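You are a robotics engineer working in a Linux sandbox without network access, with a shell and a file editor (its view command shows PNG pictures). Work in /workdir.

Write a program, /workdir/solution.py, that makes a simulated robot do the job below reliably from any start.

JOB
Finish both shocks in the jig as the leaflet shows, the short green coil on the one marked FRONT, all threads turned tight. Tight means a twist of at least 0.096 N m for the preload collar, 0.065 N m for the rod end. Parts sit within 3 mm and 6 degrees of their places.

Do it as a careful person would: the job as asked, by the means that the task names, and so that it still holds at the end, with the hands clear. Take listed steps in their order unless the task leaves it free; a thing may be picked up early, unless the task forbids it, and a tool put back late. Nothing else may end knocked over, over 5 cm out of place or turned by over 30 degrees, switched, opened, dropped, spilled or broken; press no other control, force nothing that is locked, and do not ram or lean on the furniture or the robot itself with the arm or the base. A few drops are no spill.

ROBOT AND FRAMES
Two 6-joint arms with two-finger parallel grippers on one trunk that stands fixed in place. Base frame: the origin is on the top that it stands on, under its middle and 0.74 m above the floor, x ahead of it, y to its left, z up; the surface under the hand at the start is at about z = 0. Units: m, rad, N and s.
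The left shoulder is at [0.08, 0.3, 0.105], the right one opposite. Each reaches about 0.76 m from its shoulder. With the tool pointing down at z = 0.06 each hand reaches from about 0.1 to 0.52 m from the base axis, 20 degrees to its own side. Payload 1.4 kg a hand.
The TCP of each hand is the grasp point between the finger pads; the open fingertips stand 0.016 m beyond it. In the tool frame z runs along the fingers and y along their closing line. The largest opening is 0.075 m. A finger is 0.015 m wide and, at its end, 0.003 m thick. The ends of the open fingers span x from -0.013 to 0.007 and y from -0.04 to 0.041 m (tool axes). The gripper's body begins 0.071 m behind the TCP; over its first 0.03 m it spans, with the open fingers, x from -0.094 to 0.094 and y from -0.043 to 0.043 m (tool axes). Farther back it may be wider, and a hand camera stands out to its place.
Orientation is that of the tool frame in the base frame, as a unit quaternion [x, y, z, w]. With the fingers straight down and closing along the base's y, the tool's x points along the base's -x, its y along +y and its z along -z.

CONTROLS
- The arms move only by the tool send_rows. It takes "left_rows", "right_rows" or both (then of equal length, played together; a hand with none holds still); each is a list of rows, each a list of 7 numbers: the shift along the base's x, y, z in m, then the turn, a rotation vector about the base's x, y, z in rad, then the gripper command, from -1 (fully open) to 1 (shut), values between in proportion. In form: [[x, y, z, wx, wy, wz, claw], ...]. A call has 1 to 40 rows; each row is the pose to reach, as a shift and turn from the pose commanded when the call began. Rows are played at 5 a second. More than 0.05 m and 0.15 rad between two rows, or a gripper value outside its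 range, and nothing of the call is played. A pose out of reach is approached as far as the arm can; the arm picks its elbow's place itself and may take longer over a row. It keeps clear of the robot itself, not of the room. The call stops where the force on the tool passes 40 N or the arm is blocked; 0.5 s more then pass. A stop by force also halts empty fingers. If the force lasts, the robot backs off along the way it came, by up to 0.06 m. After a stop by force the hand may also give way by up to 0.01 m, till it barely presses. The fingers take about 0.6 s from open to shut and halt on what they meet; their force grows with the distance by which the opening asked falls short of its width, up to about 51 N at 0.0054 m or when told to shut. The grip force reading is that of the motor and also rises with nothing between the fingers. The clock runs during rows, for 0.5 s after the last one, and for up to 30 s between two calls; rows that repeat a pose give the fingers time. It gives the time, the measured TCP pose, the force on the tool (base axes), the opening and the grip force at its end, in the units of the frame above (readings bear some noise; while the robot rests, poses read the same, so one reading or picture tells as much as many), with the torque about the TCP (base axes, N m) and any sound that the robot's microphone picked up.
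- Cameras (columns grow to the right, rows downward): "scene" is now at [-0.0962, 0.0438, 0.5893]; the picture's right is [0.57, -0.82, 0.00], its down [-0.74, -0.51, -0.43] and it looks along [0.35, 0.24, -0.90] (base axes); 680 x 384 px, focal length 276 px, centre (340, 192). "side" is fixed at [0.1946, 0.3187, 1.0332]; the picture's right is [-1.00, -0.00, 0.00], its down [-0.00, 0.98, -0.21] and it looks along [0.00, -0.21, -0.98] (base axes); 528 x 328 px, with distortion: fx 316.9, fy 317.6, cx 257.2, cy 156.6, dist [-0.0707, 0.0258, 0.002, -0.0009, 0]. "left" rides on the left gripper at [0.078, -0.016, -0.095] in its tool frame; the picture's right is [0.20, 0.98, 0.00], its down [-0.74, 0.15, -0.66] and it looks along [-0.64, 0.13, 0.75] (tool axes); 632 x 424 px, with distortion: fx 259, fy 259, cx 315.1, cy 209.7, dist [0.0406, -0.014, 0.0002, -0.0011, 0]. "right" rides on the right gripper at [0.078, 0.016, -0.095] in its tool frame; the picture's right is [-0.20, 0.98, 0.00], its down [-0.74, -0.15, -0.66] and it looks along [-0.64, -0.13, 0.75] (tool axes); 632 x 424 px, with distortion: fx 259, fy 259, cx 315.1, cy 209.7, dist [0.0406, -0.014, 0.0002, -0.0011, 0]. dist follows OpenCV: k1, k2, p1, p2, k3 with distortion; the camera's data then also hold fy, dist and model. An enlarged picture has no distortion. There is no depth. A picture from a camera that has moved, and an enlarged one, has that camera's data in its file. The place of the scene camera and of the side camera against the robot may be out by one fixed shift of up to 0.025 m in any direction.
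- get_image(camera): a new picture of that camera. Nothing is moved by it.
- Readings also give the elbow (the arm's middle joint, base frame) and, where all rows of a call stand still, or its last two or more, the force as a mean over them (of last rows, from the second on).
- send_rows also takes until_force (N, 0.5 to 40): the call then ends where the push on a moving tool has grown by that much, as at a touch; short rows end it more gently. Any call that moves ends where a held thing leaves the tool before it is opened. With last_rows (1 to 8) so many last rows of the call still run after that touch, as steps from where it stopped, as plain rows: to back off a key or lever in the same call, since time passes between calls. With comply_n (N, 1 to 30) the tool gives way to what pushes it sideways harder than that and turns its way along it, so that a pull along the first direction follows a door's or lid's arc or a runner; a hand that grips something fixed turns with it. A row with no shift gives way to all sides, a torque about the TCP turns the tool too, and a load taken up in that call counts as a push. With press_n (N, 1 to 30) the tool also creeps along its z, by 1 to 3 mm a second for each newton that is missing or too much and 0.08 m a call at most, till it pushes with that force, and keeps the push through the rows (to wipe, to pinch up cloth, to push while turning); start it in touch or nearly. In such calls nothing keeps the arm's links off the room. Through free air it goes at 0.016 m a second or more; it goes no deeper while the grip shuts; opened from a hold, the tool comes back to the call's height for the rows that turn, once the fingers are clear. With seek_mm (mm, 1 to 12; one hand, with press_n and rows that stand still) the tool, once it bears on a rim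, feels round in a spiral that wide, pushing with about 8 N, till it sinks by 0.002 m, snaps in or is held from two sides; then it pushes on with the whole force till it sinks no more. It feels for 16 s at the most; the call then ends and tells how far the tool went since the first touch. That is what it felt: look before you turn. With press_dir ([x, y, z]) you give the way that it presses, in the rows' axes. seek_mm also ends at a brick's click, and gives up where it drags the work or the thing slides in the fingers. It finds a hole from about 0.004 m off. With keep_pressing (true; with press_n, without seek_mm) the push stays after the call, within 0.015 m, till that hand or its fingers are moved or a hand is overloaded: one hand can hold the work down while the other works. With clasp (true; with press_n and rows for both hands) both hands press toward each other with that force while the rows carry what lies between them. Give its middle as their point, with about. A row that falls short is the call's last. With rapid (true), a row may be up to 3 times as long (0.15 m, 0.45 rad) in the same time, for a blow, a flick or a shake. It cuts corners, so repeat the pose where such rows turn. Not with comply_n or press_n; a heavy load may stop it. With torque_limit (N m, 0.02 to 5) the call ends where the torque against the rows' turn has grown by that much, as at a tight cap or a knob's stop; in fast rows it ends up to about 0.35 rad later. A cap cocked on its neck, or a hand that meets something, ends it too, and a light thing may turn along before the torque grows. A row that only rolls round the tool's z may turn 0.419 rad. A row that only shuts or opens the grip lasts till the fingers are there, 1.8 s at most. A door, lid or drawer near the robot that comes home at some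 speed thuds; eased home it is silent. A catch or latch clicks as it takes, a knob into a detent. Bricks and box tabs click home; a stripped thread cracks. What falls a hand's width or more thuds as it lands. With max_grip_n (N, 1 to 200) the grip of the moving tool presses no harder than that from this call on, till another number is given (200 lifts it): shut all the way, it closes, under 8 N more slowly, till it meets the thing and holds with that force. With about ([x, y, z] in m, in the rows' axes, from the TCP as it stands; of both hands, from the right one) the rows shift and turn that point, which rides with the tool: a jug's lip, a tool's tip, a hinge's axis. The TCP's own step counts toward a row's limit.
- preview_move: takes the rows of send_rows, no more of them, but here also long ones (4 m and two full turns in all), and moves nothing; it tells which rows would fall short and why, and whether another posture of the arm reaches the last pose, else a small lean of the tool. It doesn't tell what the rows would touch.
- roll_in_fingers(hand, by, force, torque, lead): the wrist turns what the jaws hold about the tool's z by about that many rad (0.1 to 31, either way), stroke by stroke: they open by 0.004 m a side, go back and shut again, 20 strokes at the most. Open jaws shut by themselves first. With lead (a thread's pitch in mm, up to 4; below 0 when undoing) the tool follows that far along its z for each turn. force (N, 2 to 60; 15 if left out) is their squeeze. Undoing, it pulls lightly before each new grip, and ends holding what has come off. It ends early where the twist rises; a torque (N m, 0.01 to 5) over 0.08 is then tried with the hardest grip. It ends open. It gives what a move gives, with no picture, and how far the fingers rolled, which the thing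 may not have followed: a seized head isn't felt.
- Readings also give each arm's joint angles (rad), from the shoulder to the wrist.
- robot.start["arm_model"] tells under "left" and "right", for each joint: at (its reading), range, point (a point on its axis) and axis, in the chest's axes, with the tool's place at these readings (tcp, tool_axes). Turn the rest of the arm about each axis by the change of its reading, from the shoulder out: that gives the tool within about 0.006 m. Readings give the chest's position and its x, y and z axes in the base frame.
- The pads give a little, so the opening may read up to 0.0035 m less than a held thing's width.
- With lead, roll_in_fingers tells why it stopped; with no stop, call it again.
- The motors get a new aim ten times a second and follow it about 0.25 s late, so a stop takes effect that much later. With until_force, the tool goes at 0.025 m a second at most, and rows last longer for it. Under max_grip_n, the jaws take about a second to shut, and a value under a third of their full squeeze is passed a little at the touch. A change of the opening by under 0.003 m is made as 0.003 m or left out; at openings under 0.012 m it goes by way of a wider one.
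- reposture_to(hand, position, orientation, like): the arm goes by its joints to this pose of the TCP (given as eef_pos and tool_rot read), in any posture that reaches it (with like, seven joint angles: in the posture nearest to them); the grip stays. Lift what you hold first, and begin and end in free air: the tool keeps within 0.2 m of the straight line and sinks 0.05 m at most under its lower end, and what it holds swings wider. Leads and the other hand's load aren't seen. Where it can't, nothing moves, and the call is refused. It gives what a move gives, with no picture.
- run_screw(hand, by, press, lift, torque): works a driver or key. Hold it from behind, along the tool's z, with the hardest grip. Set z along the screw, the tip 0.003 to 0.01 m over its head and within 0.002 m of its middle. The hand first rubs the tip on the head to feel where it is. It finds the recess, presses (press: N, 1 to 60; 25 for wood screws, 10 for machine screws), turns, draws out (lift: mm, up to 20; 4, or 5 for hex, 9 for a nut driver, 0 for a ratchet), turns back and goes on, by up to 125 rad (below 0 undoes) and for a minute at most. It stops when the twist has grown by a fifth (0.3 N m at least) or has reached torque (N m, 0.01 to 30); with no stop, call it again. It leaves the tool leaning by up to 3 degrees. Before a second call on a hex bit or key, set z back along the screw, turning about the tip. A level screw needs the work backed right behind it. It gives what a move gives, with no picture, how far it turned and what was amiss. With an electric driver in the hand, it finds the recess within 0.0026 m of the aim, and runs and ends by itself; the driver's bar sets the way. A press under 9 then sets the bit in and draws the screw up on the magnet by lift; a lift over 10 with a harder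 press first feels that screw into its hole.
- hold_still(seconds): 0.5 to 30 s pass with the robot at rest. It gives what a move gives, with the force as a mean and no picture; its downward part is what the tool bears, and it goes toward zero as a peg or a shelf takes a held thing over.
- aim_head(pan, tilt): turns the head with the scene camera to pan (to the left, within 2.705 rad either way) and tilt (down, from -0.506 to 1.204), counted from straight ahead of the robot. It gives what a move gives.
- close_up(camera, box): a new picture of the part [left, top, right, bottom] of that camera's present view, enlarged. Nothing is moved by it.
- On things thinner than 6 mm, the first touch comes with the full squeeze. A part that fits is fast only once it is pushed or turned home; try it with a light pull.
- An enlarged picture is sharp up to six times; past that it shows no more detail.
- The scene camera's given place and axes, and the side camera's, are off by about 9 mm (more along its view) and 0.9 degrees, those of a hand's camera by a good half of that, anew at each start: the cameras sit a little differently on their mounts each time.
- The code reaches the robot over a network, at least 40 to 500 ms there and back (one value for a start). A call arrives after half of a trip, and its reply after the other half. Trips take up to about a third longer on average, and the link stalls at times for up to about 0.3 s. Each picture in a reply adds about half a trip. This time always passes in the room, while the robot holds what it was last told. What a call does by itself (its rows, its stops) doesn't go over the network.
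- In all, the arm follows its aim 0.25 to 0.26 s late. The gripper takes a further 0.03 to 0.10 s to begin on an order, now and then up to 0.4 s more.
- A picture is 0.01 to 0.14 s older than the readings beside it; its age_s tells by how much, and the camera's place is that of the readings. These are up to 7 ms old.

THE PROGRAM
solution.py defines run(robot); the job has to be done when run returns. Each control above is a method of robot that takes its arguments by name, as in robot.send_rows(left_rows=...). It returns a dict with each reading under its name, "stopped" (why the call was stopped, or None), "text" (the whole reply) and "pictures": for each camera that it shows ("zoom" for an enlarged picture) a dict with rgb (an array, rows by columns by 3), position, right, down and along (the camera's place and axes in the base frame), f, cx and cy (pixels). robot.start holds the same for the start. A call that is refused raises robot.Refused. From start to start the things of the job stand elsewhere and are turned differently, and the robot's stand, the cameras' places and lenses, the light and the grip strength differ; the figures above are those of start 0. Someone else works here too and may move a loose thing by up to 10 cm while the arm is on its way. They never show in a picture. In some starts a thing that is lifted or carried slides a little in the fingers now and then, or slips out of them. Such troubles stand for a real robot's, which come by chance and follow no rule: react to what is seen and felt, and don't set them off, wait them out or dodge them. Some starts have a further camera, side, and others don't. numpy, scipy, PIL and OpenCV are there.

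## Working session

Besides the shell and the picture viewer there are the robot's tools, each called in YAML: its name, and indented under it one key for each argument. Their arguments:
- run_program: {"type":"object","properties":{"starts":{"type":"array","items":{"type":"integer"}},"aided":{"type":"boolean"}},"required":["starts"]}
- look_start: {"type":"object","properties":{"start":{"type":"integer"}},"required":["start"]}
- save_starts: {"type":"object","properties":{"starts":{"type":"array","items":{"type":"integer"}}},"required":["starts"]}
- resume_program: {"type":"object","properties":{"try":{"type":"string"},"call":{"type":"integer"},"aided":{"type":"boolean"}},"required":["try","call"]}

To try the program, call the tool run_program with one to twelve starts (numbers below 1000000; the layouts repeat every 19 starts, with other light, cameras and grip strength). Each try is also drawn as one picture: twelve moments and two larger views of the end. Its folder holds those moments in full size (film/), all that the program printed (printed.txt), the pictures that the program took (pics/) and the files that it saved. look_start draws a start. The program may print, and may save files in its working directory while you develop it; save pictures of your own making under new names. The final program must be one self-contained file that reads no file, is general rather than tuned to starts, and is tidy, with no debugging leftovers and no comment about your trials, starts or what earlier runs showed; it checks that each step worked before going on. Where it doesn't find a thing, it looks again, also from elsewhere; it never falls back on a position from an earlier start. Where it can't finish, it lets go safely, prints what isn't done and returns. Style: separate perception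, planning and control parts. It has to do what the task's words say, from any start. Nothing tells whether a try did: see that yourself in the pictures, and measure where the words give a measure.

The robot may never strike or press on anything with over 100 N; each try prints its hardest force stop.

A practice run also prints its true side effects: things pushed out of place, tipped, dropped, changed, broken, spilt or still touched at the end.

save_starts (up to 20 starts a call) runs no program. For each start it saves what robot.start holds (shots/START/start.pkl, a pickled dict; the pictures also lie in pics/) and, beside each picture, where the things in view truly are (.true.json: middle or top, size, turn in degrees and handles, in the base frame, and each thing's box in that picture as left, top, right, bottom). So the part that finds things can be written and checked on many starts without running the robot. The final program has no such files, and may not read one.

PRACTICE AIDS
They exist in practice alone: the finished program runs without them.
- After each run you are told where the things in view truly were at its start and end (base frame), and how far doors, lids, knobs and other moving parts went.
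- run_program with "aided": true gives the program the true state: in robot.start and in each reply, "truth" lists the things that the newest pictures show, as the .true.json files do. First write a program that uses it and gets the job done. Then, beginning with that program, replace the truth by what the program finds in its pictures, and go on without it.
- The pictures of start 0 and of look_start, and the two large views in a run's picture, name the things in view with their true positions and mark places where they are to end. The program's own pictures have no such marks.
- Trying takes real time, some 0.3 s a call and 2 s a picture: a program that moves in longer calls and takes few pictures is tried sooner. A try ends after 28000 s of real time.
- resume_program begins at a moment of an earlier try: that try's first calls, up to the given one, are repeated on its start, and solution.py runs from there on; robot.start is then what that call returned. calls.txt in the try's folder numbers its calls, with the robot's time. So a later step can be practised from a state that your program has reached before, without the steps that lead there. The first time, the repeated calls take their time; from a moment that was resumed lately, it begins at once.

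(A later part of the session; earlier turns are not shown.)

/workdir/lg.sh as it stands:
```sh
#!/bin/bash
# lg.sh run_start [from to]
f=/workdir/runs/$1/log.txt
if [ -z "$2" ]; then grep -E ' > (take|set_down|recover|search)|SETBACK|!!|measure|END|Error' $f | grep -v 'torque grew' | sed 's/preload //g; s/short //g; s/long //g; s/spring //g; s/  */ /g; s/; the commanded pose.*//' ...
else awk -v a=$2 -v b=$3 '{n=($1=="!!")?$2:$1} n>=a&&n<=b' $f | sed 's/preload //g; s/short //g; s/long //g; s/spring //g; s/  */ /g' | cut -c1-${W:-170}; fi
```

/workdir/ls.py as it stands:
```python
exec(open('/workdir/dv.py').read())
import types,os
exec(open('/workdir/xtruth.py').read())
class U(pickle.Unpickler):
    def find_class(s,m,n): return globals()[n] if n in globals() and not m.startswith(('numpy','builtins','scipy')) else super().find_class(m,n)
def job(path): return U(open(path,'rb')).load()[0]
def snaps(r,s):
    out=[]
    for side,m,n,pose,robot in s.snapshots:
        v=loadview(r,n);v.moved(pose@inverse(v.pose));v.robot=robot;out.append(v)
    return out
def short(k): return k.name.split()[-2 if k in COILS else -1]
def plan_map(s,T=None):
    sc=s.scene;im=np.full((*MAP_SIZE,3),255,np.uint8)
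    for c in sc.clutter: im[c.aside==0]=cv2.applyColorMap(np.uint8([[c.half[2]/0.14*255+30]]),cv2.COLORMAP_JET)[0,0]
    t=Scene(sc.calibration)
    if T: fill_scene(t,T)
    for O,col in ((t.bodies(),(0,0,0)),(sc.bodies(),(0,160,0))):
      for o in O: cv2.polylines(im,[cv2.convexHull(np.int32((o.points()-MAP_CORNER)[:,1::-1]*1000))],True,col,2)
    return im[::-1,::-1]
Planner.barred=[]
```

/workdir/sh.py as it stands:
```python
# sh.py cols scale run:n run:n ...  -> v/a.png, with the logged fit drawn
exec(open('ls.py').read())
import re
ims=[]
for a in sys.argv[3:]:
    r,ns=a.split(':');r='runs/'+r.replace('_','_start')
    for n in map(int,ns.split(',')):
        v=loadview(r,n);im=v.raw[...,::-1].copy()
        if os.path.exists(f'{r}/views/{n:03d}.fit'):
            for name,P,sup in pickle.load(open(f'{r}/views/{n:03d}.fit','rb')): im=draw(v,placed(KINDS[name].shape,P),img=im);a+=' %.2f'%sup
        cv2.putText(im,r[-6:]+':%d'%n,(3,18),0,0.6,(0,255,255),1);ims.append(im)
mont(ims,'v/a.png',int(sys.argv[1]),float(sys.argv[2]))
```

run_program:
  starts: [57,63,82,101,120,71,73,74,89,88]
  aided: true

```text
start 57: the program ran to its end; ended at 1622 s after 752 calls; force stops 0; side effects: none; picture: runs/039_start57/film.png
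truly, at the start (base frame, m): short green coil middle [0.362, -0.037, 0.042], turned -96.0 degrees; spring cup middle [0.166, 0.072, 0.006], turned 87.0 degrees; long orange coil middle [0.313, 0.446, 0.042], turned 141.0 degrees; spring cup middle [0.191, 0.021, 0.006], turned -13.0 degrees; preload collar middle [0.163, -0.058, 0.005], turned -114.0 degrees; rod end middle [0.06, -0.124, 0.006], turned -133.0 degrees; preload collar middle [0.371, 0.381, 0.009], turned -68.0 degrees; rod end middle [0.399, 0.063, 0.006], turned -108.0 degrees; peg board middle [0.328, 0.315, 0.01], turned -81.0 degrees; stripped gear middle [0.309, -0.235, 0.02], turned -90.0 degrees; leaflet middle [0.529, -0.4, 0.133], turned -90.0 degrees; gear board middle [0.265, -0.235, 0.011], turned -90.0 degrees; leaflet middle [0.556, 0.183, 0.133], turned -85.0 degrees; new gear middle [0.221, -0.235, 0.02], turned -90.0 degrees; peg board middle [0.322, -0.06, 0.01], turned -96.0 degrees; mug middle [0.57, 0.5, 0.048], turned 130.0 degrees
truly, at the end (base frame, m): short green coil middle [0.305, 0.152, 0.075], turned -98.0 degrees; spring cup middle [0.305, 0.068, 0.128], turned 25.0 degrees; long orange coil middle [0.305, 0.068, 0.083], turned 29.0 degrees; spring cup middle [0.305, 0.152, 0.112], turned -13.0 degrees; preload collar middle [0.305, 0.152, 0.037], turned 27.0 degrees; rod end middle [0.305, 0.068, 0.148], turned 53.0 degrees; preload collar middle [0.305, 0.068, 0.036], turned -152.0 degrees; rod end middle [0.305, 0.152, 0.132], turned 120.0 degrees; peg board middle [0.328, 0.315, 0.01], turned -81.0 degrees; new gear middle [0.221, -0.235, 0.02], turned -90.0 degrees; stripped gear middle [0.309, -0.235, 0.02], turned -90.0 degrees; gear board middle [0.265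, -0.235, 0.011], turned -90.0 degrees; leaflet middle [0.529, -0.4, 0.133], turned -90.0 degrees; scrap tray middle [0.332, -0.57, 0.012], turned -90.0 degrees; leaflet middle [0.556, 0.183, 0.133], turned -85.0 degrees; clutch board middle [0.205, -0.605, 0.011], turned -90.0 degrees
Both shocks are finished.

start 63: the program ran to its end; ended at 1772 s after 892 calls; force stops 0; side effects: none; picture: runs/039_start63/film.png
truly, at the start (base frame, m): short green coil middle [0.23, -0.138, 0.042], turned -79.0 degrees; spring cup middle [0.349, -0.126, 0.006], turned 154.0 degrees; long orange coil middle [0.307, 0.175, 0.05], turned -117.0 degrees; spring cup middle [0.313, 0.301, 0.006], turned -99.0 degrees; preload collar middle [0.252, 0.009, 0.005], turned 72.0 degrees; rod end middle [0.344, -0.01, 0.006], turned 35.0 degrees; preload collar middle [0.177, 0.214, 0.005], turned -10.0 degrees; rod end middle [0.366, 0.235, 0.006], turned 89.0 degrees; stripped gear middle [0.309, -0.335, 0.02], turned -90.0 degrees; gear board middle [0.265, -0.335, 0.011], turned -90.0 degrees; peg board middle [0.285, 0.188, 0.01], turned -90.0 degrees; new gear middle [0.221, -0.335, 0.02], turned -90.0 degrees; mug middle [0.57, 0.4, 0.048], turned 130.0 degrees; leaflet middle [0.529, -0.5, 0.133], turned -90.0 degrees; peg board middle [0.198, -0.172, 0.01], turned -79.0 degrees; leaflet middle [0.534, -0.008, 0.133], turned -87.0 degrees
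truly, at the end (base frame, m): short green coil middle [0.305, 0.052, 0.075], turned -8.0 degrees; spring cup middle [0.305, 0.052, 0.112], turned 155.0 degrees; long orange coil middle [0.305, -0.032, 0.083], turned -112.0 degrees; spring cup middle [0.305, -0.032, 0.128], turned -76.0 degrees; preload collar middle [0.305, -0.032, 0.036], turned 92.0 degrees; rod end middle [0.305, -0.032, 0.148], turned 152.0 degrees; preload collar middle [0.305, 0.052, 0.036], turned -82.0 degrees; rod end middle [0.305, 0.052, 0.132], turned -44.0 degrees; stripped gear middle [0.309, -0.335, 0.02], turned -90.0 degrees; new gear middle [0.221, -0.335, 0.02], turned -90.0 degrees; gear board middle [0.265, -0.335, 0.011], turned -90.0 degrees; peg board middle [0.285, 0.188, 0.01], turned -90.0 degrees; peg board middle [0.198, -0.171, 0.01], turned -78.0 degrees; leaflet middle [0.529, -0.5, 0.133], turned -90.0 degrees; mug middle [0.57, 0.4, 0.048], turned 130.0 degrees; scrap tray middle [0.332, -0.67, 0.012], turned -90.0 degrees
REAR rod end: the rod end is not where it was; trying again
REAR rod end: the rod end is not where it was; trying again
REAR rod end: the rod end is not where it was; trying again
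REAR rod end: the rod end is not where it was; trying again
Both shocks are finished.

start 82: the program ran to its end; ended at 1689 s after 818 calls; force stops 0; side effects: none; picture: runs/039_start82/film.png
truly, at the start (base frame, m): short green coil middle [0.23, -0.138, 0.042], turned -79.0 degrees; spring cup middle [0.349, -0.126, 0.006], turned 154.0 degrees; long orange coil middle [0.307, 0.175, 0.05], turned -117.0 degrees; spring cup middle [0.313, 0.301, 0.006], turned -99.0 degrees; preload collar middle [0.252, 0.009, 0.005], turned 72.0 degrees; rod end middle [0.344, -0.01, 0.006], turned 35.0 degrees; preload collar middle [0.177, 0.214, 0.005], turned -10.0 degrees; rod end middle [0.366, 0.235, 0.006], turned 89.0 degrees; stripped gear middle [0.309, -0.335, 0.02], turned -90.0 degrees; gear board middle [0.265, -0.335, 0.011], turned -90.0 degrees; peg board middle [0.285, 0.188, 0.01], turned -90.0 degrees; new gear middle [0.221, -0.335, 0.02], turned -90.0 degrees; mug middle [0.57, 0.4, 0.048], turned 130.0 degrees; leaflet middle [0.529, -0.5, 0.133], turned -90.0 degrees; peg board middle [0.198, -0.172, 0.01], turned -79.0 degrees; leaflet middle [0.534, -0.008, 0.133], turned -87.0 degrees
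truly, at the end (base frame, m): short green coil middle [0.305, 0.052, 0.075], turned -69.0 degrees; spring cup middle [0.305, 0.052, 0.112], turned 160.0 degrees; long orange coil middle [0.306, -0.032, 0.083], turned -117.0 degrees; spring cup middle [0.305, -0.032, 0.128], turned -71.0 degrees; preload collar middle [0.305, 0.052, 0.036], turned 72.0 degrees; rod end middle [0.305, -0.032, 0.148], turned 152.0 degrees; preload collar middle [0.305, -0.032, 0.036], turned 53.0 degrees; rod end middle [0.305, 0.052, 0.132], turned 4.0 degrees; stripped gear middle [0.309, -0.335, 0.02], turned -90.0 degrees; new gear middle [0.221, -0.335, 0.02], turned -90.0 degrees; gear board middle [0.265, -0.335, 0.011], turned -90.0 degrees; peg board middle [0.285, 0.188, 0.01], turned -90.0 degrees; peg board middle [0.197, -0.172, 0.01], turned -79.0 degrees; leaflet middle [0.529, -0.5, 0.133], turned -90.0 degrees; mug middle [0.57, 0.4, 0.048], turned 130.0 degrees; scrap tray middle [0.332, -0.67, 0.012], turned -90.0 degrees
FRONT preload collar: the preload collar is not where it was; trying again
REAR rod end: the rod end is not where it was; trying again
REAR rod end: the rod end is not where it was; trying again
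Both shocks are finished.

start 101: the program ran to its end; ended at 1677 s after 844 calls; force stops 0; side effects: none; picture: runs/039_start101/film.png
truly, at the start (base frame, m): short green coil middle [0.23, -0.138, 0.042], turned -79.0 degrees; spring cup middle [0.349, -0.126, 0.006], turned 154.0 degrees; long orange coil middle [0.307, 0.175, 0.05], turned -117.0 degrees; spring cup middle [0.313, 0.301, 0.006], turned -99.0 degrees; preload collar middle [0.252, 0.009, 0.005], turned 72.0 degrees; rod end middle [0.344, -0.01, 0.006], turned 35.0 degrees; preload collar middle [0.177, 0.214, 0.005], turned -10.0 degrees; rod end middle [0.366, 0.235, 0.006], turned 89.0 degrees; stripped gear middle [0.309, -0.335, 0.02], turned -90.0 degrees; gear board middle [0.265, -0.335, 0.011], turned -90.0 degrees; peg board middle [0.285, 0.188, 0.01], turned -90.0 degrees; new gear middle [0.221, -0.335, 0.02], turned -90.0 degrees; mug middle [0.57, 0.4, 0.048], turned 130.0 degrees; leaflet middle [0.529, -0.5, 0.133], turned -90.0 degrees; peg board middle [0.198, -0.172, 0.01], turned -79.0 degrees; leaflet middle [0.534, -0.008, 0.133], turned -87.0 degrees
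truly, at the end (base frame, m): short green coil middle [0.305, 0.052, 0.075], turned -68.0 degrees; spring cup middle [0.305, 0.052, 0.112], turned 148.0 degrees; long orange coil middle [0.305, -0.032, 0.083], turned -113.0 degrees; spring cup middle [0.305, -0.032, 0.128], turned 145.0 degrees; preload collar middle [0.305, 0.052, 0.036], turned 74.0 degrees; rod end middle [0.305, -0.032, 0.148], turned 89.0 degrees; preload collar middle [0.305, -0.032, 0.036], turned -81.0 degrees; rod end middle [0.305, 0.052, 0.132], turned -41.0 degrees; stripped gear middle [0.309, -0.335, 0.02], turned -90.0 degrees; new gear middle [0.221, -0.335, 0.02], turned -90.0 degrees; gear board middle [0.265, -0.335, 0.011], turned -90.0 degrees; peg board middle [0.285, 0.188, 0.01], turned -90.0 degrees; peg board middle [0.198, -0.171, 0.01], turned -79.0 degrees; leaflet middle [0.529, -0.5, 0.133], turned -90.0 degrees; mug middle [0.57, 0.4, 0.048], turned 130.0 degrees; scrap tray middle [0.332, -0.67, 0.012], turned -90.0 degrees
Both shocks are finished.

start 120: the program ran to its end; ended at 1850 s after 852 calls; force stops 0; side effects: none; picture: runs/039_start120/film.png
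truly, at the start (base frame, m): short green coil middle [0.23, -0.138, 0.042], turned -79.0 degrees; spring cup middle [0.349, -0.126, 0.006], turned 154.0 degrees; long orange coil middle [0.307, 0.175, 0.05], turned -117.0 degrees; spring cup middle [0.313, 0.301, 0.006], turned -99.0 degrees; preload collar middle [0.252, 0.009, 0.005], turned 72.0 degrees; rod end middle [0.344, -0.01, 0.006], turned 35.0 degrees; preload collar middle [0.177, 0.214, 0.005], turned -10.0 degrees; rod end middle [0.366, 0.235, 0.006], turned 89.0 degrees; stripped gear middle [0.309, -0.335, 0.02], turned -90.0 degrees; gear board middle [0.265, -0.335, 0.011], turned -90.0 degrees; peg board middle [0.285, 0.188, 0.01], turned -90.0 degrees; mug middle [0.57, 0.4, 0.048], turned 130.0 degrees; leaflet middle [0.529, -0.5, 0.133], turned -90.0 degrees; peg board middle [0.198, -0.172, 0.01], turned -79.0 degrees; leaflet middle [0.534, -0.008, 0.133], turned -87.0 degrees; scrap tray middle [0.332, -0.67, 0.012], turned -90.0 degrees
truly, at the end (base frame, m): short green coil middle [0.305, 0.052, 0.075], turned -17.0 degrees; spring cup middle [0.305, 0.052, 0.112], turned 162.0 degrees; long orange coil middle [0.305, -0.032, 0.083], turned -127.0 degrees; spring cup middle [0.305, -0.032, 0.128], turned 150.0 degrees; preload collar middle [0.305, 0.052, 0.036], turned 71.0 degrees; rod end middle [0.264, 0.04, 0.007], turned 11.0 degrees; preload collar middle [0.305, -0.032, 0.037], turned -100.0 degrees; rod end middle [0.305, 0.052, 0.132], turned 59.0 degrees; stripped gear middle [0.309, -0.335, 0.02], turned -90.0 degrees; gear board middle [0.265, -0.335, 0.011], turned -90.0 degrees; peg board middle [0.285, 0.188, 0.01], turned -90.0 degrees; peg board middle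 [0.198, -0.172, 0.01], turned -79.0 degrees; leaflet middle [0.529, -0.5, 0.133], turned -90.0 degrees; mug middle [0.57, 0.4, 0.048], turned 130.0 degrees; scrap tray middle [0.332, -0.67, 0.012], turned -90.0 degrees; leaflet middle [0.534, -0.008, 0.133], turned -87.0 degrees
FRONT preload collar: the preload collar is not where it was; trying again
REAR preload collar: the preload collar is not where it was; trying again
REAR preload collar: the preload collar is not where it was; trying again
REAR rod end: the rod end is not where it was; trying again
REAR rod end: the rod end is not where it was; trying again
REAR rod end: the rod end is not where it was; trying again
REAR rod end: stopped in row 14 (left hand): the held thing left the tool; the commanded pose is now the measured one; trying again
Stopped: no rod end was found.
Not done: REAR rod end.

start 71: the program ran to its end; ended at 1711 s after 858 calls; force stops 0; side effects: none; picture: runs/039_start71/film.png
truly, at the start (base frame, m): short green coil middle [0.363, 0.082, 0.034], turned -127.0 degrees; spring cup middle [0.245, -0.121, 0.014], turned 90.0 degrees; long orange coil middle [0.292, 0.324, 0.05], turned -82.0 degrees; spring cup middle [0.161, 0.168, 0.006], turned -80.0 degrees; preload collar middle [0.259, 0.2, 0.005], turned -1.0 degrees; rod end middle [0.166, 0.1, 0.006], turned -11.0 degrees; preload collar middle [0.179, 0.022, 0.005], turned 69.0 degrees; rod end middle [0.256, 0.137, 0.006], turned -14.0 degrees; stripped gear middle [0.309, -0.235, 0.02], turned -90.0 degrees; leaflet middle [0.529, -0.4, 0.133], turned -90.0 degrees; peg board middle [0.258, 0.292, 0.01], turned -82.0 degrees; gear board middle [0.265, -0.235, 0.011], turned -90.0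 degrees; new gear middle [0.221, -0.235, 0.02], turned -90.0 degrees; leaflet middle [0.538, 0.128, 0.133], turned -100.0 degrees; peg board middle [0.293, -0.1, 0.01], turned -61.0 degrees; mug middle [0.57, 0.5, 0.048], turned 130.0 degrees
truly, at the end (base frame, m): short green coil middle [0.306, 0.152, 0.075], turned -65.0 degrees; spring cup middle [0.305, 0.068, 0.128], turned 136.0 degrees; long orange coil middle [0.306, 0.068, 0.083], turned -163.0 degrees; spring cup middle [0.305, 0.152, 0.112], turned -162.0 degrees; preload collar middle [0.305, 0.068, 0.036], turned -11.0 degrees; rod end middle [0.305, 0.068, 0.148], turned 120.0 degrees; preload collar middle [0.305, 0.152, 0.036], turned 79.0 degrees; rod end middle [0.305, 0.152, 0.132], turned 60.0 degrees; peg board middle [0.258, 0.292, 0.01], turned -82.0 degrees; stripped gear middle [0.309, -0.235, 0.02], turned -90.0 degrees; new gear middle [0.221, -0.235, 0.02], turned -90.0 degrees; gear board middle [0.265, -0.235, 0.011], turned -90.0 degrees; leaflet middle [0.529, -0.4, 0.133], turned -90.0 degrees; peg board middle [0.293, -0.1, 0.01], turned -61.0 degrees; scrap tray middle [0.332, -0.57, 0.012], turned -90.0 degrees; leaflet middle [0.538, 0.128, 0.133], turned -100.0 degrees
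FRONT spring cup: the spring cup is not where it was; trying again
FRONT rod end: the rod end does not go on; trying again
Both shocks are finished.

start 73: the program ran to its end; ended at 1691 s after 729 calls; force stops 0; side effects: none; picture: runs/039_start73/film.png
truly, at the start (base frame, m): short green coil middle [0.287, -0.104, 0.042], turned -98.0 degrees; spring cup middle [0.134, -0.124, 0.006], turned 73.0 degrees; long orange coil middle [0.42, 0.266, 0.042], turned -113.0 degrees; spring cup middle [0.119, 0.056, 0.006], turned -120.0 degrees; preload collar middle [0.311, -0.241, 0.005], turned -22.0 degrees; rod end middle [0.289, 0.116, 0.006], turned -18.0 degrees; preload collar middle [0.242, -0.023, 0.005], turned 2.0 degrees; rod end middle [0.224, 0.289, 0.006], turned -88.0 degrees; stripped gear middle [0.309, -0.335, 0.02], turned -90.0 degrees; gear board middle [0.265, -0.335, 0.011], turned -90.0 degrees; peg board middle [0.285, 0.188, 0.01], turned -90.0 degrees; new gear middle [0.221, -0.335, 0.02], turned -90.0 degrees; mug middle [0.57, 0.4, 0.048], turned 130.0 degrees; peg board middle [0.275, -0.146, 0.01], turned -80.0 degrees; leaflet middle [0.529, -0.5, 0.133], turned -90.0 degrees; leaflet middle [0.487, 0.014, 0.133], turned -96.0 degrees
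truly, at the end (base frame, m): short green coil middle [0.305, 0.052, 0.075], turned -58.0 degrees; spring cup middle [0.305, 0.052, 0.112], turned 168.0 degrees; long orange coil middle [0.306, -0.032, 0.083], turned -113.0 degrees; spring cup middle [0.305, -0.032, 0.128], turned 136.0 degrees; preload collar middle [0.305, -0.032, 0.036], turned -83.0 degrees; rod end middle [0.305, -0.032, 0.148], turned 124.0 degrees; preload collar middle [0.305, 0.052, 0.036], turned -17.0 degrees; rod end middle [0.305, 0.052, 0.132], turned -84.0 degrees; stripped gear middle [0.309, -0.335, 0.02], turned -90.0 degrees; new gear middle [0.221, -0.335, 0.02], turned -90.0 degrees; gear board middle [0.265, -0.335, 0.011], turned -90.0 degrees; peg board middle [0.285, 0.188, 0.01], turned -90.0 degrees; peg board middle [0.275, -0.146, 0.01], turned -80.0 degrees; leaflet middle [0.529, -0.5, 0.133], turned -90.0 degrees; mug middle [0.57, 0.4, 0.048], turned 130.0 degrees; scrap tray middle [0.332, -0.67, 0.012], turned -90.0 degrees
Both shocks are finished.

start 74: the program ran to its end; ended at 1369 s after 674 calls; force stops 0; side effects: none; picture: runs/039_start74/film.png
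truly, at the start (base frame, m): short green coil middle [0.321, -0.183, 0.042], turned 151.0 degrees; spring cup middle [0.341, -0.072, 0.006], turned 138.0 degrees; long orange coil middle [0.211, 0.24, 0.013], turned -21.0 degrees; spring cup middle [0.171, -0.089, 0.006], turned -58.0 degrees; preload collar middle [0.242, 0.035, 0.005], turned -136.0 degrees; rod end middle [0.365, -0.013, 0.006], turned -172.0 degrees; preload collar middle [0.359, 0.107, 0.005], turned -95.0 degrees; rod end middle [0.25, -0.055, 0.006], turned -114.0 degrees; stripped gear middle [0.309, -0.335, 0.02], turned -90.0 degrees; gear board middle [0.265, -0.335, 0.011], turned -90.0 degrees; peg board middle [0.294, -0.173, 0.01], turned -83.0 degrees; new gear middle [0.221, -0.335, 0.02], turned -90.0 degrees; mug middle [0.57, 0.4, 0.048], turned 130.0 degrees; leaflet middle [0.529, -0.5, 0.133], turned -90.0 degrees; leaflet middle [0.526, 0.054, 0.133], turned -90.0 degrees; peg board middle [0.155, 0.144, 0.01], turned -110.0 degrees
truly, at the end (base frame, m): short green coil middle [0.305, 0.052, 0.075], turned 168.0 degrees; spring cup middle [0.305, -0.032, 0.128], turned 175.0 degrees; long orange coil middle [0.305, -0.033, 0.083], turned -146.0 degrees; spring cup middle [0.305, 0.052, 0.112], turned 39.0 degrees; preload collar middle [0.305, -0.032, 0.037], turned 165.0 degrees; rod end middle [0.305, 0.052, 0.132], turned -95.0 degrees; preload collar middle [0.305, 0.052, 0.036], turned -66.0 degrees; rod end middle [0.305, -0.032, 0.148], turned 20.0 degrees; stripped gear middle [0.309, -0.335, 0.02], turned -90.0 degrees; new gear middle [0.221, -0.335, 0.02], turned -90.0 degrees; gear board middle [0.265, -0.335, 0.011], turned -90.0 degrees; peg board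 middle [0.294, -0.173, 0.01], turned -83.0 degrees; peg board middle [0.155, 0.144, 0.01], turned -110.0 degrees; leaflet middle [0.529, -0.5, 0.133], turned -90.0 degrees; mug middle [0.57, 0.4, 0.048], turned 130.0 degrees; leaflet middle [0.526, 0.054, 0.133], turned -90.0 degrees
Both shocks are finished.

start 89: the program ran to its end; ended at 1804 s after 679 calls; force stops 0; side effects: none; picture: runs/039_start89/film.png
truly, at the start (base frame, m): short green coil middle [0.247, -0.088, 0.034], turned 3.0 degrees; spring cup middle [0.137, -0.14, 0.006], turned -113.0 degrees; long orange coil middle [0.424, 0.158, 0.013], turned 163.0 degrees; spring cup middle [0.174, -0.086, 0.006], turned 118.0 degrees; preload collar middle [0.391, -0.204, 0.005], turned -172.0 degrees; rod end middle [0.369, -0.012, 0.006], turned -29.0 degrees; preload collar middle [0.48, 0.175, 0.005], turned -8.0 degrees; rod end middle [0.141, 0.175, 0.006], turned -30.0 degrees; peg board middle [0.285, -0.268, 0.01], turned -90.0 degrees; stripped gear middle [0.309, -0.435, 0.02], turned -90.0 degrees; mug middle [0.57, 0.3, 0.048], turned 130.0 degrees; gear board middle [0.265, -0.435, 0.011], turned -90.0 degrees; new gear middle [0.221, -0.435, 0.02], turned -90.0 degrees; peg board middle [0.295, 0.079, 0.01], turned -100.0 degrees; leaflet middle [0.556, -0.072, 0.133], turned -87.0 degrees; leaflet middle [0.529, -0.6, 0.133], turned -90.0 degrees
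truly, at the end (base frame, m): short green coil middle [0.305, -0.048, 0.075], turned -78.0 degrees; spring cup middle [0.305, -0.048, 0.112], turned -27.0 degrees; long orange coil middle [0.305, -0.132, 0.083], turned -147.0 degrees; spring cup middle [0.305, -0.131, 0.128], turned -3.0 degrees; preload collar middle [0.305, -0.048, 0.036], turned 120.0 degrees; rod end middle [0.305, -0.048, 0.132], turned 10.0 degrees; preload collar middle [0.305, -0.132, 0.036], turned -159.0 degrees; rod end middle [0.305, -0.132, 0.148], turned -25.0 degrees; peg board middle [0.285, -0.268, 0.01], turned -90.0 degrees; stripped gear middle [0.309, -0.435, 0.02], turned -90.0 degrees; new gear middle [0.221, -0.435, 0.02], turned -90.0 degrees; gear board middle [0.265, -0.435, 0.011], turned -90.0 degrees; peg board middle [0.295, 0.079, 0.01], turned -100.0 degrees; mug middle [0.57, 0.3, 0.048], turned 130.0 degrees; leaflet middle [0.529, -0.6, 0.133], turned -90.0 degrees; leaflet middle [0.556, -0.072, 0.133], turned -87.0 degrees
FRONT spring cup: the spring cup is not where it was; trying again
Both shocks are finished.

start 88: the program ran to its end; ended at 1595 s after 773 calls; force stops 0; side effects: none; picture: runs/039_start88/film.png
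truly, at the start (base frame, m): short green coil middle [0.331, -0.037, 0.034], turned 163.0 degrees; spring cup middle [0.165, -0.009, 0.006], turned 94.0 degrees; long orange coil middle [0.323, 0.132, 0.042], turned 177.0 degrees; spring cup middle [0.196, 0.091, 0.006], turned 51.0 degrees; preload collar middle [0.112, -0.03, 0.005], turned -145.0 degrees; rod end middle [0.341, -0.092, 0.006], turned -82.0 degrees; preload collar middle [0.094, 0.125, 0.005], turned 123.0 degrees; rod end middle [0.117, 0.206, 0.006], turned 7.0 degrees; mug middle [0.52, 0.4, 0.048], turned 130.0 degrees; stripped gear middle [0.259, -0.335, 0.02], turned -90.0 degrees; peg board middle [0.235, -0.168, 0.01], turned -90.0 degrees; peg board middle [0.235, 0.188, 0.01], turned -90.0 degrees; gear board middle [0.215, -0.335, 0.011], turned -90.0 degrees; leaflet middle [0.493, 0.061, 0.133], turned -97.0 degrees; new gear middle [0.171, -0.335, 0.02], turned -90.0 degrees; leaflet middle [0.483, -0.5, 0.133], turned -91.0 degrees
truly, at the end (base frame, m): short green coil middle [0.255, 0.052, 0.075], turned 118.0 degrees; spring cup middle [0.255, 0.052, 0.112], turned 178.0 degrees; long orange coil middle [0.255, -0.032, 0.083], turned 119.0 degrees; spring cup middle [0.255, -0.032, 0.128], turned 26.0 degrees; preload collar middle [0.255, 0.052, 0.036], turned -46.0 degrees; rod end middle [0.255, 0.052, 0.132], turned -102.0 degrees; preload collar middle [0.255, -0.032, 0.036], turned 2.0 degrees; rod end middle [0.255, -0.032, 0.148], turned -14.0 degrees; stripped gear middle [0.259, -0.335, 0.02], turned -90.0 degrees; gear board middle [0.215, -0.335, 0.011], turned -90.0 degrees; new gear middle [0.171, -0.335, 0.02], turned -90.0 degrees; peg board middle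 [0.235, 0.188, 0.01], turned -90.0 degrees; peg board middle [0.235, -0.168, 0.01], turned -90.0 degrees; leaflet middle [0.483, -0.5, 0.133], turned -91.0 degrees; mug middle [0.52, 0.4, 0.048], turned 130.0 degrees; leaflet middle [0.493, 0.061, 0.133], turned -97.0 degrees
Both shocks are finished.
```

```bash
cd /workdir; ./lg.sh 039_start120 | cut -c1-125; W=150 ./lg.sh 039_start120 650 860 | grep -v -E 'visit|settle' | head -90
```

```text
69 > search [0.32 0.01 0. ] 0.3000 22 t=89
 94 > take Pick(right collar<[189.6 210. 2.9] z[ 0. -0. 1.]> 4.22 th40 w39 True) t=127
 99 SETBACK in take: the collar is not where it was
 99 > recover t=145
 100 > search [0.19 0.21 0.01] 0.1200 8 t=147
 107 > take Pick(left collar<[263.9 7.3 -0.2] z[0. 0. 1.]> 4.14 th29 w39 True) t=163
 256 measure collar FRONT -> -0.0001
 256 > take Pick(left collar<[135.1 232.6 0.3] z[ 0. -0.01 1. ]> 0.42 th-19 w36 False) t=464
 262 SETBACK in take: the collar is not where it was
 262 > recover t=483
 263 > search [0.14 0.23 0. ] 0.1200 8 t=486
 270 > take Pick(left collar<[133.2 230.6 2.8] z[ 0. -0.02 1. ]> 0.13 th-19 w36 False) t=498
 276 SETBACK in take: the collar is not where it was
 276 > recover t=519
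 277 > search [0.13 0.23 0.01] 0.1200 8 t=521
 281 > take Pick(right collar<[134.1 231.6 1.7] z[ 0.01 -0.01 1. ]> 0.10 th-30 w36 False) t=528
 295 > set_down right REAR t=562
 303 > take Pick(right collar<[119.4 74.9 -0.3] z[-0. 0. 1.]> 4.15 th29 w39 True) t=577
 419 measure collar REAR -> 0.0004
 419 > take Pick(left green coil<[ 242.3 -139.8 0.6] z[0.01 0.01 1. ]> 4.23 th29 w35 True) t=828
 424 > search [ 0.24 -0.14 0.03] 0.1200 8 t=842
 424 > take Pick(left green coil<[ 238.5 -146.7 13.6] z[ 0.01 -0.09 1. ]> 4.29 th40 w35 True) t=842
 455 measure green coil FRONT -> -0.0017
 455 > take Pick(right orange coil<[322.9 172. 0.5] z[0.02 0.01 1. ]> 4.22 th40 w35 True) t=899
 487 measure orange coil REAR -> 0.0001
 487 > take Pick(left cup<[ 359.2 -129.5 0. ] z[-0. -0. 1.]> 4.22 th29 w37 True) t=962
 520 measure cup FRONT -> 0.0001
 520 > take Pick(left cup<[328.8 296.2 0. ] z[0. 0. 1.]> 4.06 th29 w37 True) t=1024
 547 measure cup REAR -> 0.0010
 547 > take Pick(left rod end<[366.5 228.7 7.2] z[ 0.99 -0.05 -0.12]> 2.79 th116 w23 False) t=1073
 559 > set_down left FRONT t=1103
 565 > take Pick(right rod end<[151.9 48.9 7.6] z[ 0.92 -0.36 -0.14]> 3.77 th92 w23 True) t=1118
 670 measure rod end FRONT -> 0.0017
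 670 > take Pick(left rod end<[344.9 -3.7 8.6] z[ 0.55 -0.83 -0.13]> -1.34 th130 w20 False) t=1396
 674 SETBACK in take: the rod end is not where it was
 674 > recover t=1415
 675 > search [ 0.35 -0.02 0.01] 0.1200 8 t=1417
 679 > take Pick(left rod end<[350.1 0.3 7.8] z[ 0.57 -0.81 -0.15]> -1.03 th116 w19 False) t=1424
 685 SETBACK in take: the rod end is not where it was
 685 > recover t=1444
 686 > search [ 0.36 -0.01 0.01] 0.1200 8 t=1446
 690 > take Pick(left rod end<[350.3 -0.1 7.6] z[ 0.56 -0.82 -0.14]> -1.00 th126 w27 False) t=1452
 697 > search [ 0.36 -0.01 0.01] 0.1200 8 t=1474
 697 > take Pick(left rod end<[349.2 -4. 7.1] z[ 0.58 -0.81 -0.12]> -1.95 th107 w19 False) t=1474
 701 SETBACK in take: the rod end is not where it was
 701 > recover t=1486
 702 > search [ 0.36 -0.02 0.01] 0.1200 8 t=1488
 706 > take Pick(left rod end<[349. -2. 9.4] z[ 0.56 -0.82 -0.14]> -1.28 th-179 w34 False) t=1494
 722 > set_down left REAR t=1534
 !! 723 send_rows stopped in row 14 (left hand): the held thing left the tool
 723 SETBACK in set_down: stopped in row 14 (left hand): the held thing left the tool
 723 > recover t=1543
 726 > search [0.16 0.05 0.06] 0.1200 8 t=1548
 753 > search [0.32 0.01 0. ] 0.4000 30 t=1608
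 if self.advance(kind, shock) and self.confirm(kind, shock, felt=kind is ROD_END):
END tilts [('coil', 0), ('cup', 0), ('coil', 0), ('cup', 0), ('collar', 0), ('end', 86), ('collar', 0), ('end', 0)]
END cpu 178.293628673
 651 follow -> lag [-0.8 0.4 1. ] j[-1 5 -2 0 -4 -7] F[-3.3 4.6 -2.5] M[-0.08 -0.02 -0.02] gap 23.5
 652 add_jig -> Fit(0.96,46,<[317.5 6.8 -0. ] z[0. 0. 1.]>)[ 1.3 -0.6 -0.1 1.7 -1.7 -0.3]
 655 follow -> lag [1.3 2.2 0.1] j[ 3 4 -3 3 22 8] F[-2.1 2. -0.6] M[-0.02 -0.02 0.02] gap 7.5
 655 stroke -> False
 657 follow -> lag [-0.8 1.7 0.4] j[-4 7 -8 2 -4 -7] F[-2.5 2.8 -1.5] M[-0.05 0.02 -0.04] gap 24.5
 659 follow -> lag [ 0.8 0.8 -0.2] j[ 2 9 -12 13 11 4] F[-3.9 2. 0.6] M[-0.08 -0.09 0.07] gap 7.5
 659 stroke -> False
 661 follow -> lag [ 0.4 1.7 -0.1] j[ -5 8 -11 9 -2 -10] F[-3.2 3.7 -3. ] M[ 0. -0.05 0. ] gap 24.5
 663 follow -> lag [ 0.6 -0. -0.6] j[ 3 3 -6 13 10 30] F[-1.5 0.9 -0.5] M[-0.1 0.02 0.21] gap 7.5
 664 follow -> lag [ 0.5 0.1 -0.5] j[ 2 5 -9 15 7 33] F[-2.5 1.8 -0.5] M[0.02 0.06 0.22] gap 7.5
 664 bears_twist -> True
 664 stroke -> True
 666 follow -> lag [ 0.8 0.8 -2.4] j[-4 -5 -3 2 -3 -8] F[ 3.7 -2.5 1.9] M[0.06 0.03 0. ] gap 23.5
 667 follow -> lag [ 0. 0.8 -2.8] j[-3 -6 -2 -2 -3 -2] F[ 0.8 -0.6 0.8] M[-0.01 0.01 -0.02] gap 23.5
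 669 add_jig -> Fit(0.93,136,<[317.5 9.8 -1.6] z[ 0. -0. 1.]>)[-1. -0.5 -0.9 -2.5 2.7 1. ]
 670 fit_part rod end -> Fit(0.94,159,<[317.4 50.3 119.6] z[ 0. -0. 1.]>)
 670 measure rod end FRONT -> 0.0017
670 > complete rod end REAR t=1396
 670 > take Pick(left rod end<[344.9 -3.7 8.6] z[ 0.55 -0.83 -0.13]> -1.34 th130 w20 False) t=1396
 672 add_jig -> Fit(0.73,40,<[315. 3.6 0.6] z[0. 0. 1.]>)[ 4.6 -0.6 -0.4 0.1 -4.9 3.4]
 674 fit_part rod end -> Fit(0.00,0,<[0. 0. 0.] z[0. 0. 1.]>)
 674 SETBACK in take: the rod end is not where it was
 674 > recover t=1415
 675 follow -> lag [-0.2 0.5 -9. ] j[ -1 -17 -10 12 -2 -1] F[-0.4 1. -2.4] M[-0.03 -0.02 -0.05] gap 20.5
 675 > search [ 0.35 -0.02 0.01] 0.1200 8 t=1417
 679 fit_part rod end -> Fit(0.77,82,<[350.1 0.3 3.9] z[ 0.57 -0.81 -0.15]>)
 679 > take Pick(left rod end<[350.1 0.3 7.8] z[ 0.57 -0.81 -0.15]> -1.03 th116 w19 False) t=1424
 685 fit_part rod end -> Fit(0.47,28,<[352. -6.2 7.5] z[ 0.55 -0.77 -0.33]>)
 685 SETBACK in take: the rod end is not where it was
 685 > recover t=1444
 686 follow -> lag [-0.1 0.4 -3.8] j[-1 -5 -7 6 0 1] F[-0.1 -0.4 -1.6] M[ 0.01 -0.04 -0.01] gap 20.5
 686 > search [ 0.36 -0.01 0.01] 0.1200 8 t=1446
 690 fit_part rod end -> Fit(0.82,93,<[350.3 -0.1 3.5] z[ 0.56 -0.82 -0.14]>)
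 690 > take Pick(left rod end<[350.3 -0.1 7.6] z[ 0.56 -0.82 -0.14]> -1.00 th126 w27 False) t=1452
 693 add_jig -> Fit(0.92,71,<[318.7 7.7 0.3] z[-0.01 -0. 1. ]>)[ 3.1 0.4 0.1 -0.8 -3.3 -0.9]
 696 fit_part rod end -> Fit(0.79,147,<[349.2 -4. 5.8] z[ 0.58 -0.81 -0.12]>)
 697 follow -> lag [ 0.8 -1.6 3.4] j[ 3 4 7 -2 5 7] F[ 0.8 -0.1 0.6] M[0.05 0.04 0. ] gap 28.5
 697 > search [ 0.36 -0.01 0.01] 0.1200 8 t=1474
 697 > take Pick(left rod end<[349.2 -4. 7.1] z[ 0.58 -0.81 -0.12]> -1.95 th107 w19 False) t=1474
 701 fit_part rod end -> Fit(0.00,0,<[0. 0. 0.] z[0. 0. 1.]>)
 701 SETBACK in take: the rod end is not where it was
 701 > recover t=1486
 702 follow -> lag [-0.9 1.4 -5.2] j[ -1 3 -26 17 0 -3] F[ 0.3 1.2 -0.7] M[-0.04 0.02 -0.01] gap 19.5
 702 > search [ 0.36 -0.02 0.01] 0.1200 8 t=1488
 706 fit_part rod end -> Fit(0.84,100,<[349. -2. 9.4] z[ 0.56 -0.82 -0.14]>)
 706 > take Pick(left rod end<[349. -2. 9.4] z[ 0.56 -0.82 -0.14]> -1.28 th-179 w34 False) t=1494
 712 fit_part rod end -> Fit(0.71,147,<[350.1 -1.6 5.8] z[ 0.56 -0.82 -0.14]>)
 714 fit_part rod end -> Fit(0.69,153,<[348.9 -2.8 8.8] z[ 0.54 -0.83 -0.11]>)
 714 fit_part rod end -> Fit(0.72,161,<[349. -2.7 8.6] z[ 0.54 -0.84 -0.1 ]>)
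 717 fit_part rod end -> Fit(0.67,144,<[349.1 -3. 6.5] z[ 0.56 -0.82 -0.14]>)
 717 fit_part rod end -> Fit(0.67,145,<[349.1 -3. 6.6] z[ 0.56 -0.82 -0.14]>)
 721 follow -> lag [-1.2 1.2 -8. ] j[ 0 -15 -9 6 1 0] F[-1.8 1.4 -1.3] M[-0.02 -0.03 0. ] gap 28.0 part <[347.8 -1.7 36.5] z[ 0.56 -0.82 -0.15]>
 722 fit_part rod end -> Fit(0.84,183,<[348.3 -2.3 37.5] z[ 0.56 -0.81 -0.15]>)
 722 check_hold left -> rod end<[ 3.6 13. 10.5] z[-0.01 -0.99 0.17]>([0.344, -0.01, 0.035], 35.0, 99, {'foot
 722 > set_down left REAR t=1534
 !! 723 send_rows stopped in row 14 (left hand): the held thing left the tool; the commanded pose is now the measured one ['heard: thud', 'stopped in 
 723 SETBACK in set_down: stopped in row 14 (left hand): the held thing left the tool; the commanded pose is now the measured one
 723 > recover t=1543
 726 follow -> lag [-0.4 1.4 -3.8] j[ -2 -12 -4 0 0 -5] F[ 0.7 0.1 -0.8] M[-0.03 -0.03 -0.01] gap 12.0
 726 > search [0.16 0.05 0.06] 0.1200 8 t=1548
 729 fit_part rod end -> Fit(0.43,54,<[265.5 38.8 -6.5] z[ 0.08 -0.02 1. ]>)
 733 fit_part rod end -> Fit(0.51,47,<[272.8 36.4 -7. ] z[-0.2 -0.02 0.98]>)
 737 fit_part rod end -> Fit(0.56,63,<[272.5 38.5 -7.6] z[-0.07 -0.02 1. ]>)
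 740 fit_part rod end -> Fit(0.56,60,<[272.9 41.4 -10.7] z[-0.09 -0.01 1. ]>)
 744 fit_part rod end -> Fit(0.29,33,<[259.7 27.4 -2.9] z[ 0.11 -0.01 0.99]>)
 747 fit_part rod end -> Fit(0.55,63,<[275.2 36.5 -6.6] z[-0.08 -0.02 1. ]>)
 753 fit_part rod end -> Fit(0.54,63,<[274. 36.4 -6.1] z[-0.15 -0.02 0.99]>)
 753 > search [0.32 0.01 0. ] 0.4000 30 t=1608
 757 fit_part rod end -> Fit(0.51,59,<[270.5 34.5 -8.1] z[-0.11 -0.02 0.99]>)
 761 fit_part rod end -> Fit(0.41,54,<[270.1 43.1 -9.3] z[-0.12 -0.09 0.99]>)
 768 fit_part rod end -> Fit(0.55,61,<[275.2 38.9 -7.1] z[-0.14 -0.03 0.99]>)
 774 fit_part rod end -> Fit(0.43,50,<[268.6 39.6 -9. ] z[-0.01 -0.02 1. ]>)
 775 fit_part rod end -> Fit(0.64,9,<[381.5 41.8 8.3] z[-0.99 0.01 -0.11]>)
 775 fit_part rod end -> Fit(0.55,18,<[360.2 52.8 9.3] z[ 0.82 -0.51 -0.26]>)
 775 fit_part rod end -> Fit(0.54,21,<[393. 38.6 8.1] z[ 0.97 -0.23 -0.07]>)
 796 fit_part rod end -> Fit(0.25,28,<[263.5 17.8 -2.1] z[0.05 0.18 0.98]>)
 800 fit_part rod end -> Fit(0.37,38,<[291. 39.1 6.7] z[-1. -0.01 0.01]>)
 805 fit_part rod end -> Fit(0.35,46,<[276.1 52.5 -4.9] z[-0.2 -0.13 0.97]>)
 811 fit_part rod end -> Fit(0.47,57,<[274.7 34.2 -7.1] z[-0.07 -0.01 1. ]>)
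 818 fit_part rod end -> Fit(0.27,30,<[292.2 39.4 4.6] z[-1. 0.04 -0.01]>)
 818 fit_part rod end -> Fit(0.23,24,<[268.6 30.9 -2. ] z[-0.1 0.08 0.99]>)
 824 fit_part rod end -> Fit(0.46,55,<[293.9 36.9 5.7] z[-0.98 -0.19 -0.01]>)
 830 fit_part rod end -> Fit(0.24,25,<[265.5 32.3 -1.7] z[-0.05 0.11 0.99]>)
 836 fit_part rod end -> Fit(0.57,77,<[291.9 39.6 4.4] z[-0.99 -0.16 0.06]>)
 843 fit_part rod end -> Fit(0.40,48,<[267.7 35.3 -6.7] z[0.07 0.02 1. ]>)
 850 fit_part rod end -> Fit(0.56,62,<[272.8 33.8 -6.2] z[-0.05 0. 1. ]>)
```

```bash
cd /workdir && cat src/e_survey.py | sed -n 1,150p
```

```text
# =============================================================================
# Perception: finding the jig, the parts and whatever stands in the way
# =============================================================================

MAP_CORNER, MAP_SIZE = np.array([-0.06, -0.62, 0]), (720, 1240)  # a map of the table has one cell per mm
AROUND = spun(np.arange(16) * np.pi / 8)[:, :3, 0]


def disc(radius):
    return cv2.getStructuringElement(cv2.MORPH_ELLIPSE, (2 * int(radius) + 1,) * 2)


def hulls(shape):
    """For each solid of the shape, points that span its convex hull."""
    return [transform(pose, solid.corners if isinstance(solid, Block) else
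                      np.vstack([radius * AROUND + height * Z for radius, height in solid.outline if radius > 0]))
            for solid, pose in shape]


def covered(view, bodies, border):
    """The pixels within border of the hand or of the bodies, each of which is the convex hull of its points."""
    mask = np.zeros(view.raw.shape[:2], np.uint8)
    for points in [*hulls(view.hidden), *bodies]:
        points = points[(points - view.eye) @ view.pose[:3, 2] > 0.01]
        if len(points) > 2:
            cv2.fillConvexPoly(mask, cv2.convexHull(view.project(points).round().astype(np.int32)), 1)
    return cv2.dilate(mask, disc(border)) > 0


def to_map(view, image, height):
    """An image of the view laid onto a level; it is 0 where the view doesn't look down on that."""
    lens = np.array([[view.focal, 0, view.centre[0]], [0, view.focal, view.centre[1]], [0, 0, 1]])
    homography = lens @ view.pose[:3, :3].T @ np.c_[MM * Y, MM * X, MAP_CORNER + height * Z - view.eye]
    return cv2.warpPerspective(np.float32(image * view.downward), homography, MAP_SIZE[::-1],
                               flags=cv2.INTER_LINEAR | cv2.WARP_INVERSE_MAP)


def patches(view, material, height, wiry=False):
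    """Convex outlines, on a level, of the patches of a material."""
    if material == WHITE:
        inside = to_map(view, 1, height) > 0.99
        value = np.uint8(np.clip(130 * to_map(view, view.rgb[..., :2].mean(2), height), 0, 255))
        found = cv2.blur(value, (3, 3)) > 1.07 * cv2.medianBlur(np.where(inside, value, 130).astype(np.uint8), 51)
        found = cv2.morphologyEx(np.uint8(found & (value > 90)), cv2.MORPH_OPEN, disc(3))
    else:
        found = to_map(view, likeness(material, cv2.GaussianBlur(view.rgb, (0, 0), 0.7)), height)
        found = cv2.blur(found, (3, 3)) > 0.12 if wiry else found > 0.4
    found = cv2.morphologyEx(np.uint8(found), cv2.MORPH_CLOSE, disc(8 if wiry else 2))
    for contour in cv2.findContours(found, cv2.RETR_LIST, cv2.CHAIN_APPROX_SIMPLE)[0]:
        if cv2.contourArea(contour, oriented=True) < -40:
            cells = cv2.convexHull(contour)[:, 0, ::-1]
            yield MAP_CORNER + np.c_[MM * cells, np.full(len(cells), height)]


def middle_of(outline):
    return 2 * (outline @ AROUND.T).max(-2) @ AROUND / len(AROUND) + outline[..., 0, :] * Z


def find_jig(view):
    """The best fit of the jig to any two blue patches that lie as far apart as the shocks' caps."""
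    level, fits = 29 * MM, [NO_FIT]
    caps = [middle_of(outline) for outline in patches(view, BLUE, level) if np.ptp(outline, axis=0).max() < 0.05]
    for front, rear in itertools.permutations(caps, 2):
        scale = 2 * FRONT.frame[1, 3] / norm(front - rear)
        place = view.eye + scale * ((front + rear) / 2 - view.eye) - level * Z
        if 0.78 < scale < 1.28 and norm(place) < 0.5:
            pose = make_pose(place, (np.arctan2(*(front - rear)[1::-1]) - np.pi / 2) * Z)
            reach = int(np.clip(10 * MM * view.focal / norm(place - view.eye), 8, 30))
            fits.append(fit_shape([view], JIG, pose, belief(0.02, 0.08), (), (reach, reach, reach // 2, 6, 4, 3, 3)))
    return best_fit(fits)


@functools.cache
def ways_to_rest(kind):
    """Poses in which a part may stand, lean or lie on the table, with its middle over the origin."""
    tilts, step = ((98,), 20) if kind is ROD_END else ((54, 66, 78, 90), 10) if kind in COILS else ((22, 90), 40)
    headings = spun(np.arange(0, 360, step) * DEG)
    poses = [ORIGIN] + [heading @ make_pose(turn=tilt * DEG * X) for tilt in tilts for heading in headings]
    poses = np.array(poses) @ make_pose(-kind.height / 2 * Z)
    return np.array([moved(pose, -lowest_point(kind, pose) * Z) for pose in poses])


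def guess_rod_ends(view):
    """For each brass ring with black round it, the poses of a lying or standing rod end that has it in its eye."""
    level, face = 9 * MM, EYE_HEIGHT * Z + 4.5 * MM * Y
    black, colour = likeness(BLACK, view.rgb), np.ptp(view.rgb, axis=2)
    brass = to_map(view, likeness(BRASS, view.rgb) * colour, level)
    brass = cv2.GaussianBlur(brass, (0, 0), 2)
    surround = cv2.dilate(to_map(view, colour, level), disc(5) & ~np.pad(disc(4), 1))
    for cell in np.argwhere((brass == cv2.dilate(brass, disc(3))) & (brass > np.maximum(0.7 * surround, 0.03))):
        ring = MAP_CORNER + np.r_[MM * cell, level]
        if np.median(sample(black, view.project(ring + 5.5 * MM * AROUND)[None])) > 0.5:
            foot = ring + (view.eye - ring) * (EYE_HEIGHT - level) / (view.eye[2] - level) - EYE_HEIGHT * Z
            lying = [moved(pose, ring - transform(pose, face)) for pose in ways_to_rest(ROD_END)[1:]]
            yield [*lying, *make_pose(foot) @ spun(np.arange(4) * np.pi / 4)]


def guess_by_outline(view, kind):
    """For each patch with about the outline of this kind of part, the poses that explain it best."""
    level, rests = 5 * MM, ways_to_rest(kind)
    corners = np.vstack(hulls(kind.shape))
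    for outline in patches(view, kind.material, level, kind in COILS):
        poses, target = rests.copy(), middle_of(outline)
        for _ in range(4):
            rays = corners @ poses[:, :3, :3].transpose(0, 2, 1) + poses[:, None, :3, 3] - view.eye
            stretch = (level - view.eye[2]) / np.minimum(rays[..., 2:], -0.01)
            shadows = view.eye + stretch * rays
            poses[:, :3, 3] += (target - middle_of(shadows)) / stretch.mean(1)
        misfit = np.abs((shadows @ AROUND.T).max(1) - (outline @ AROUND.T).max(0)).mean(1) / stretch.mean((1, 2))
        misfit[0] -= 0.5 * MM
        if misfit.min() < 2 * MM + 0.06 * kind.height:
            starts = []
            while len(starts) < 3:
                starts.append(poses[misfit.argmin()])
                alike = poses[:, :3, 2] @ starts[-1][:3, 2]
                misfit[(np.abs(alike) if kind in COILS else alike) > 0.95] = np.inf
            yield starts + [poses[0]] * (kind in RINGS)


def guess_parts(view, kind, screens):
    """Likely poses for each thing that may be a part of this kind, and that isn't on one of the screens."""
    for starts in guess_rod_ends(view) if kind is ROD_END else guess_by_outline(view, kind):
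        sight = transform(starts[0], kind.height / 2 * Z) + 3 * MM * Z - view.eye
        line = view.eye + np.linspace(0, 1, 100)[:, None] * sight
        if not cast(view.hidden, view.eye, unit(sight)[None])[1][0] and all(
                screen.distance(line).min() > -3 * MM for screen in screens):
            yield starts


def either_way_up(view, kind, fit, others):
    """The same fit, or that of the ring turned over if that is clearly better."""
    if kind not in RINGS or fit.support < 0.4:
        return fit
    turned = fit_shape([view], kind.shape, end_for_end(kind, fit.pose), belief(3 * MM, 0.1), others, (6, 3, 3))
    return turned if turned.support > fit.support + 0.07 else fit


def recognise(view, kind, screens, others):
    """Fits of the parts of a kind that rest on the table in this enlarged view."""
    for starts in guess_parts(view, kind, screens):
        fit = fit_part(view, kind, starts, np.array([8, 8, 5]) * MM, 0.25, others)
        fit = either_way_up(view, kind, fit, others)
        if fit.support > 0.6 and fit.count > 30 and -18 * MM < lowest_point(kind, fit.pose) < 25 * MM:
            yield fit


def stereo_points(views):
    """Points that at least three views show alike, and for each how far off it may be."""
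    sift, features, found = cv2.SIFT_create(contrastThreshold=0.02), [], [np.zeros((0, 4))]
```

```bash
cd /workdir && python3 sh.py 4 0.55 039_120:674,685,701,722,740,836,850,262,276,99,712,696
```

```text
(no output)
```

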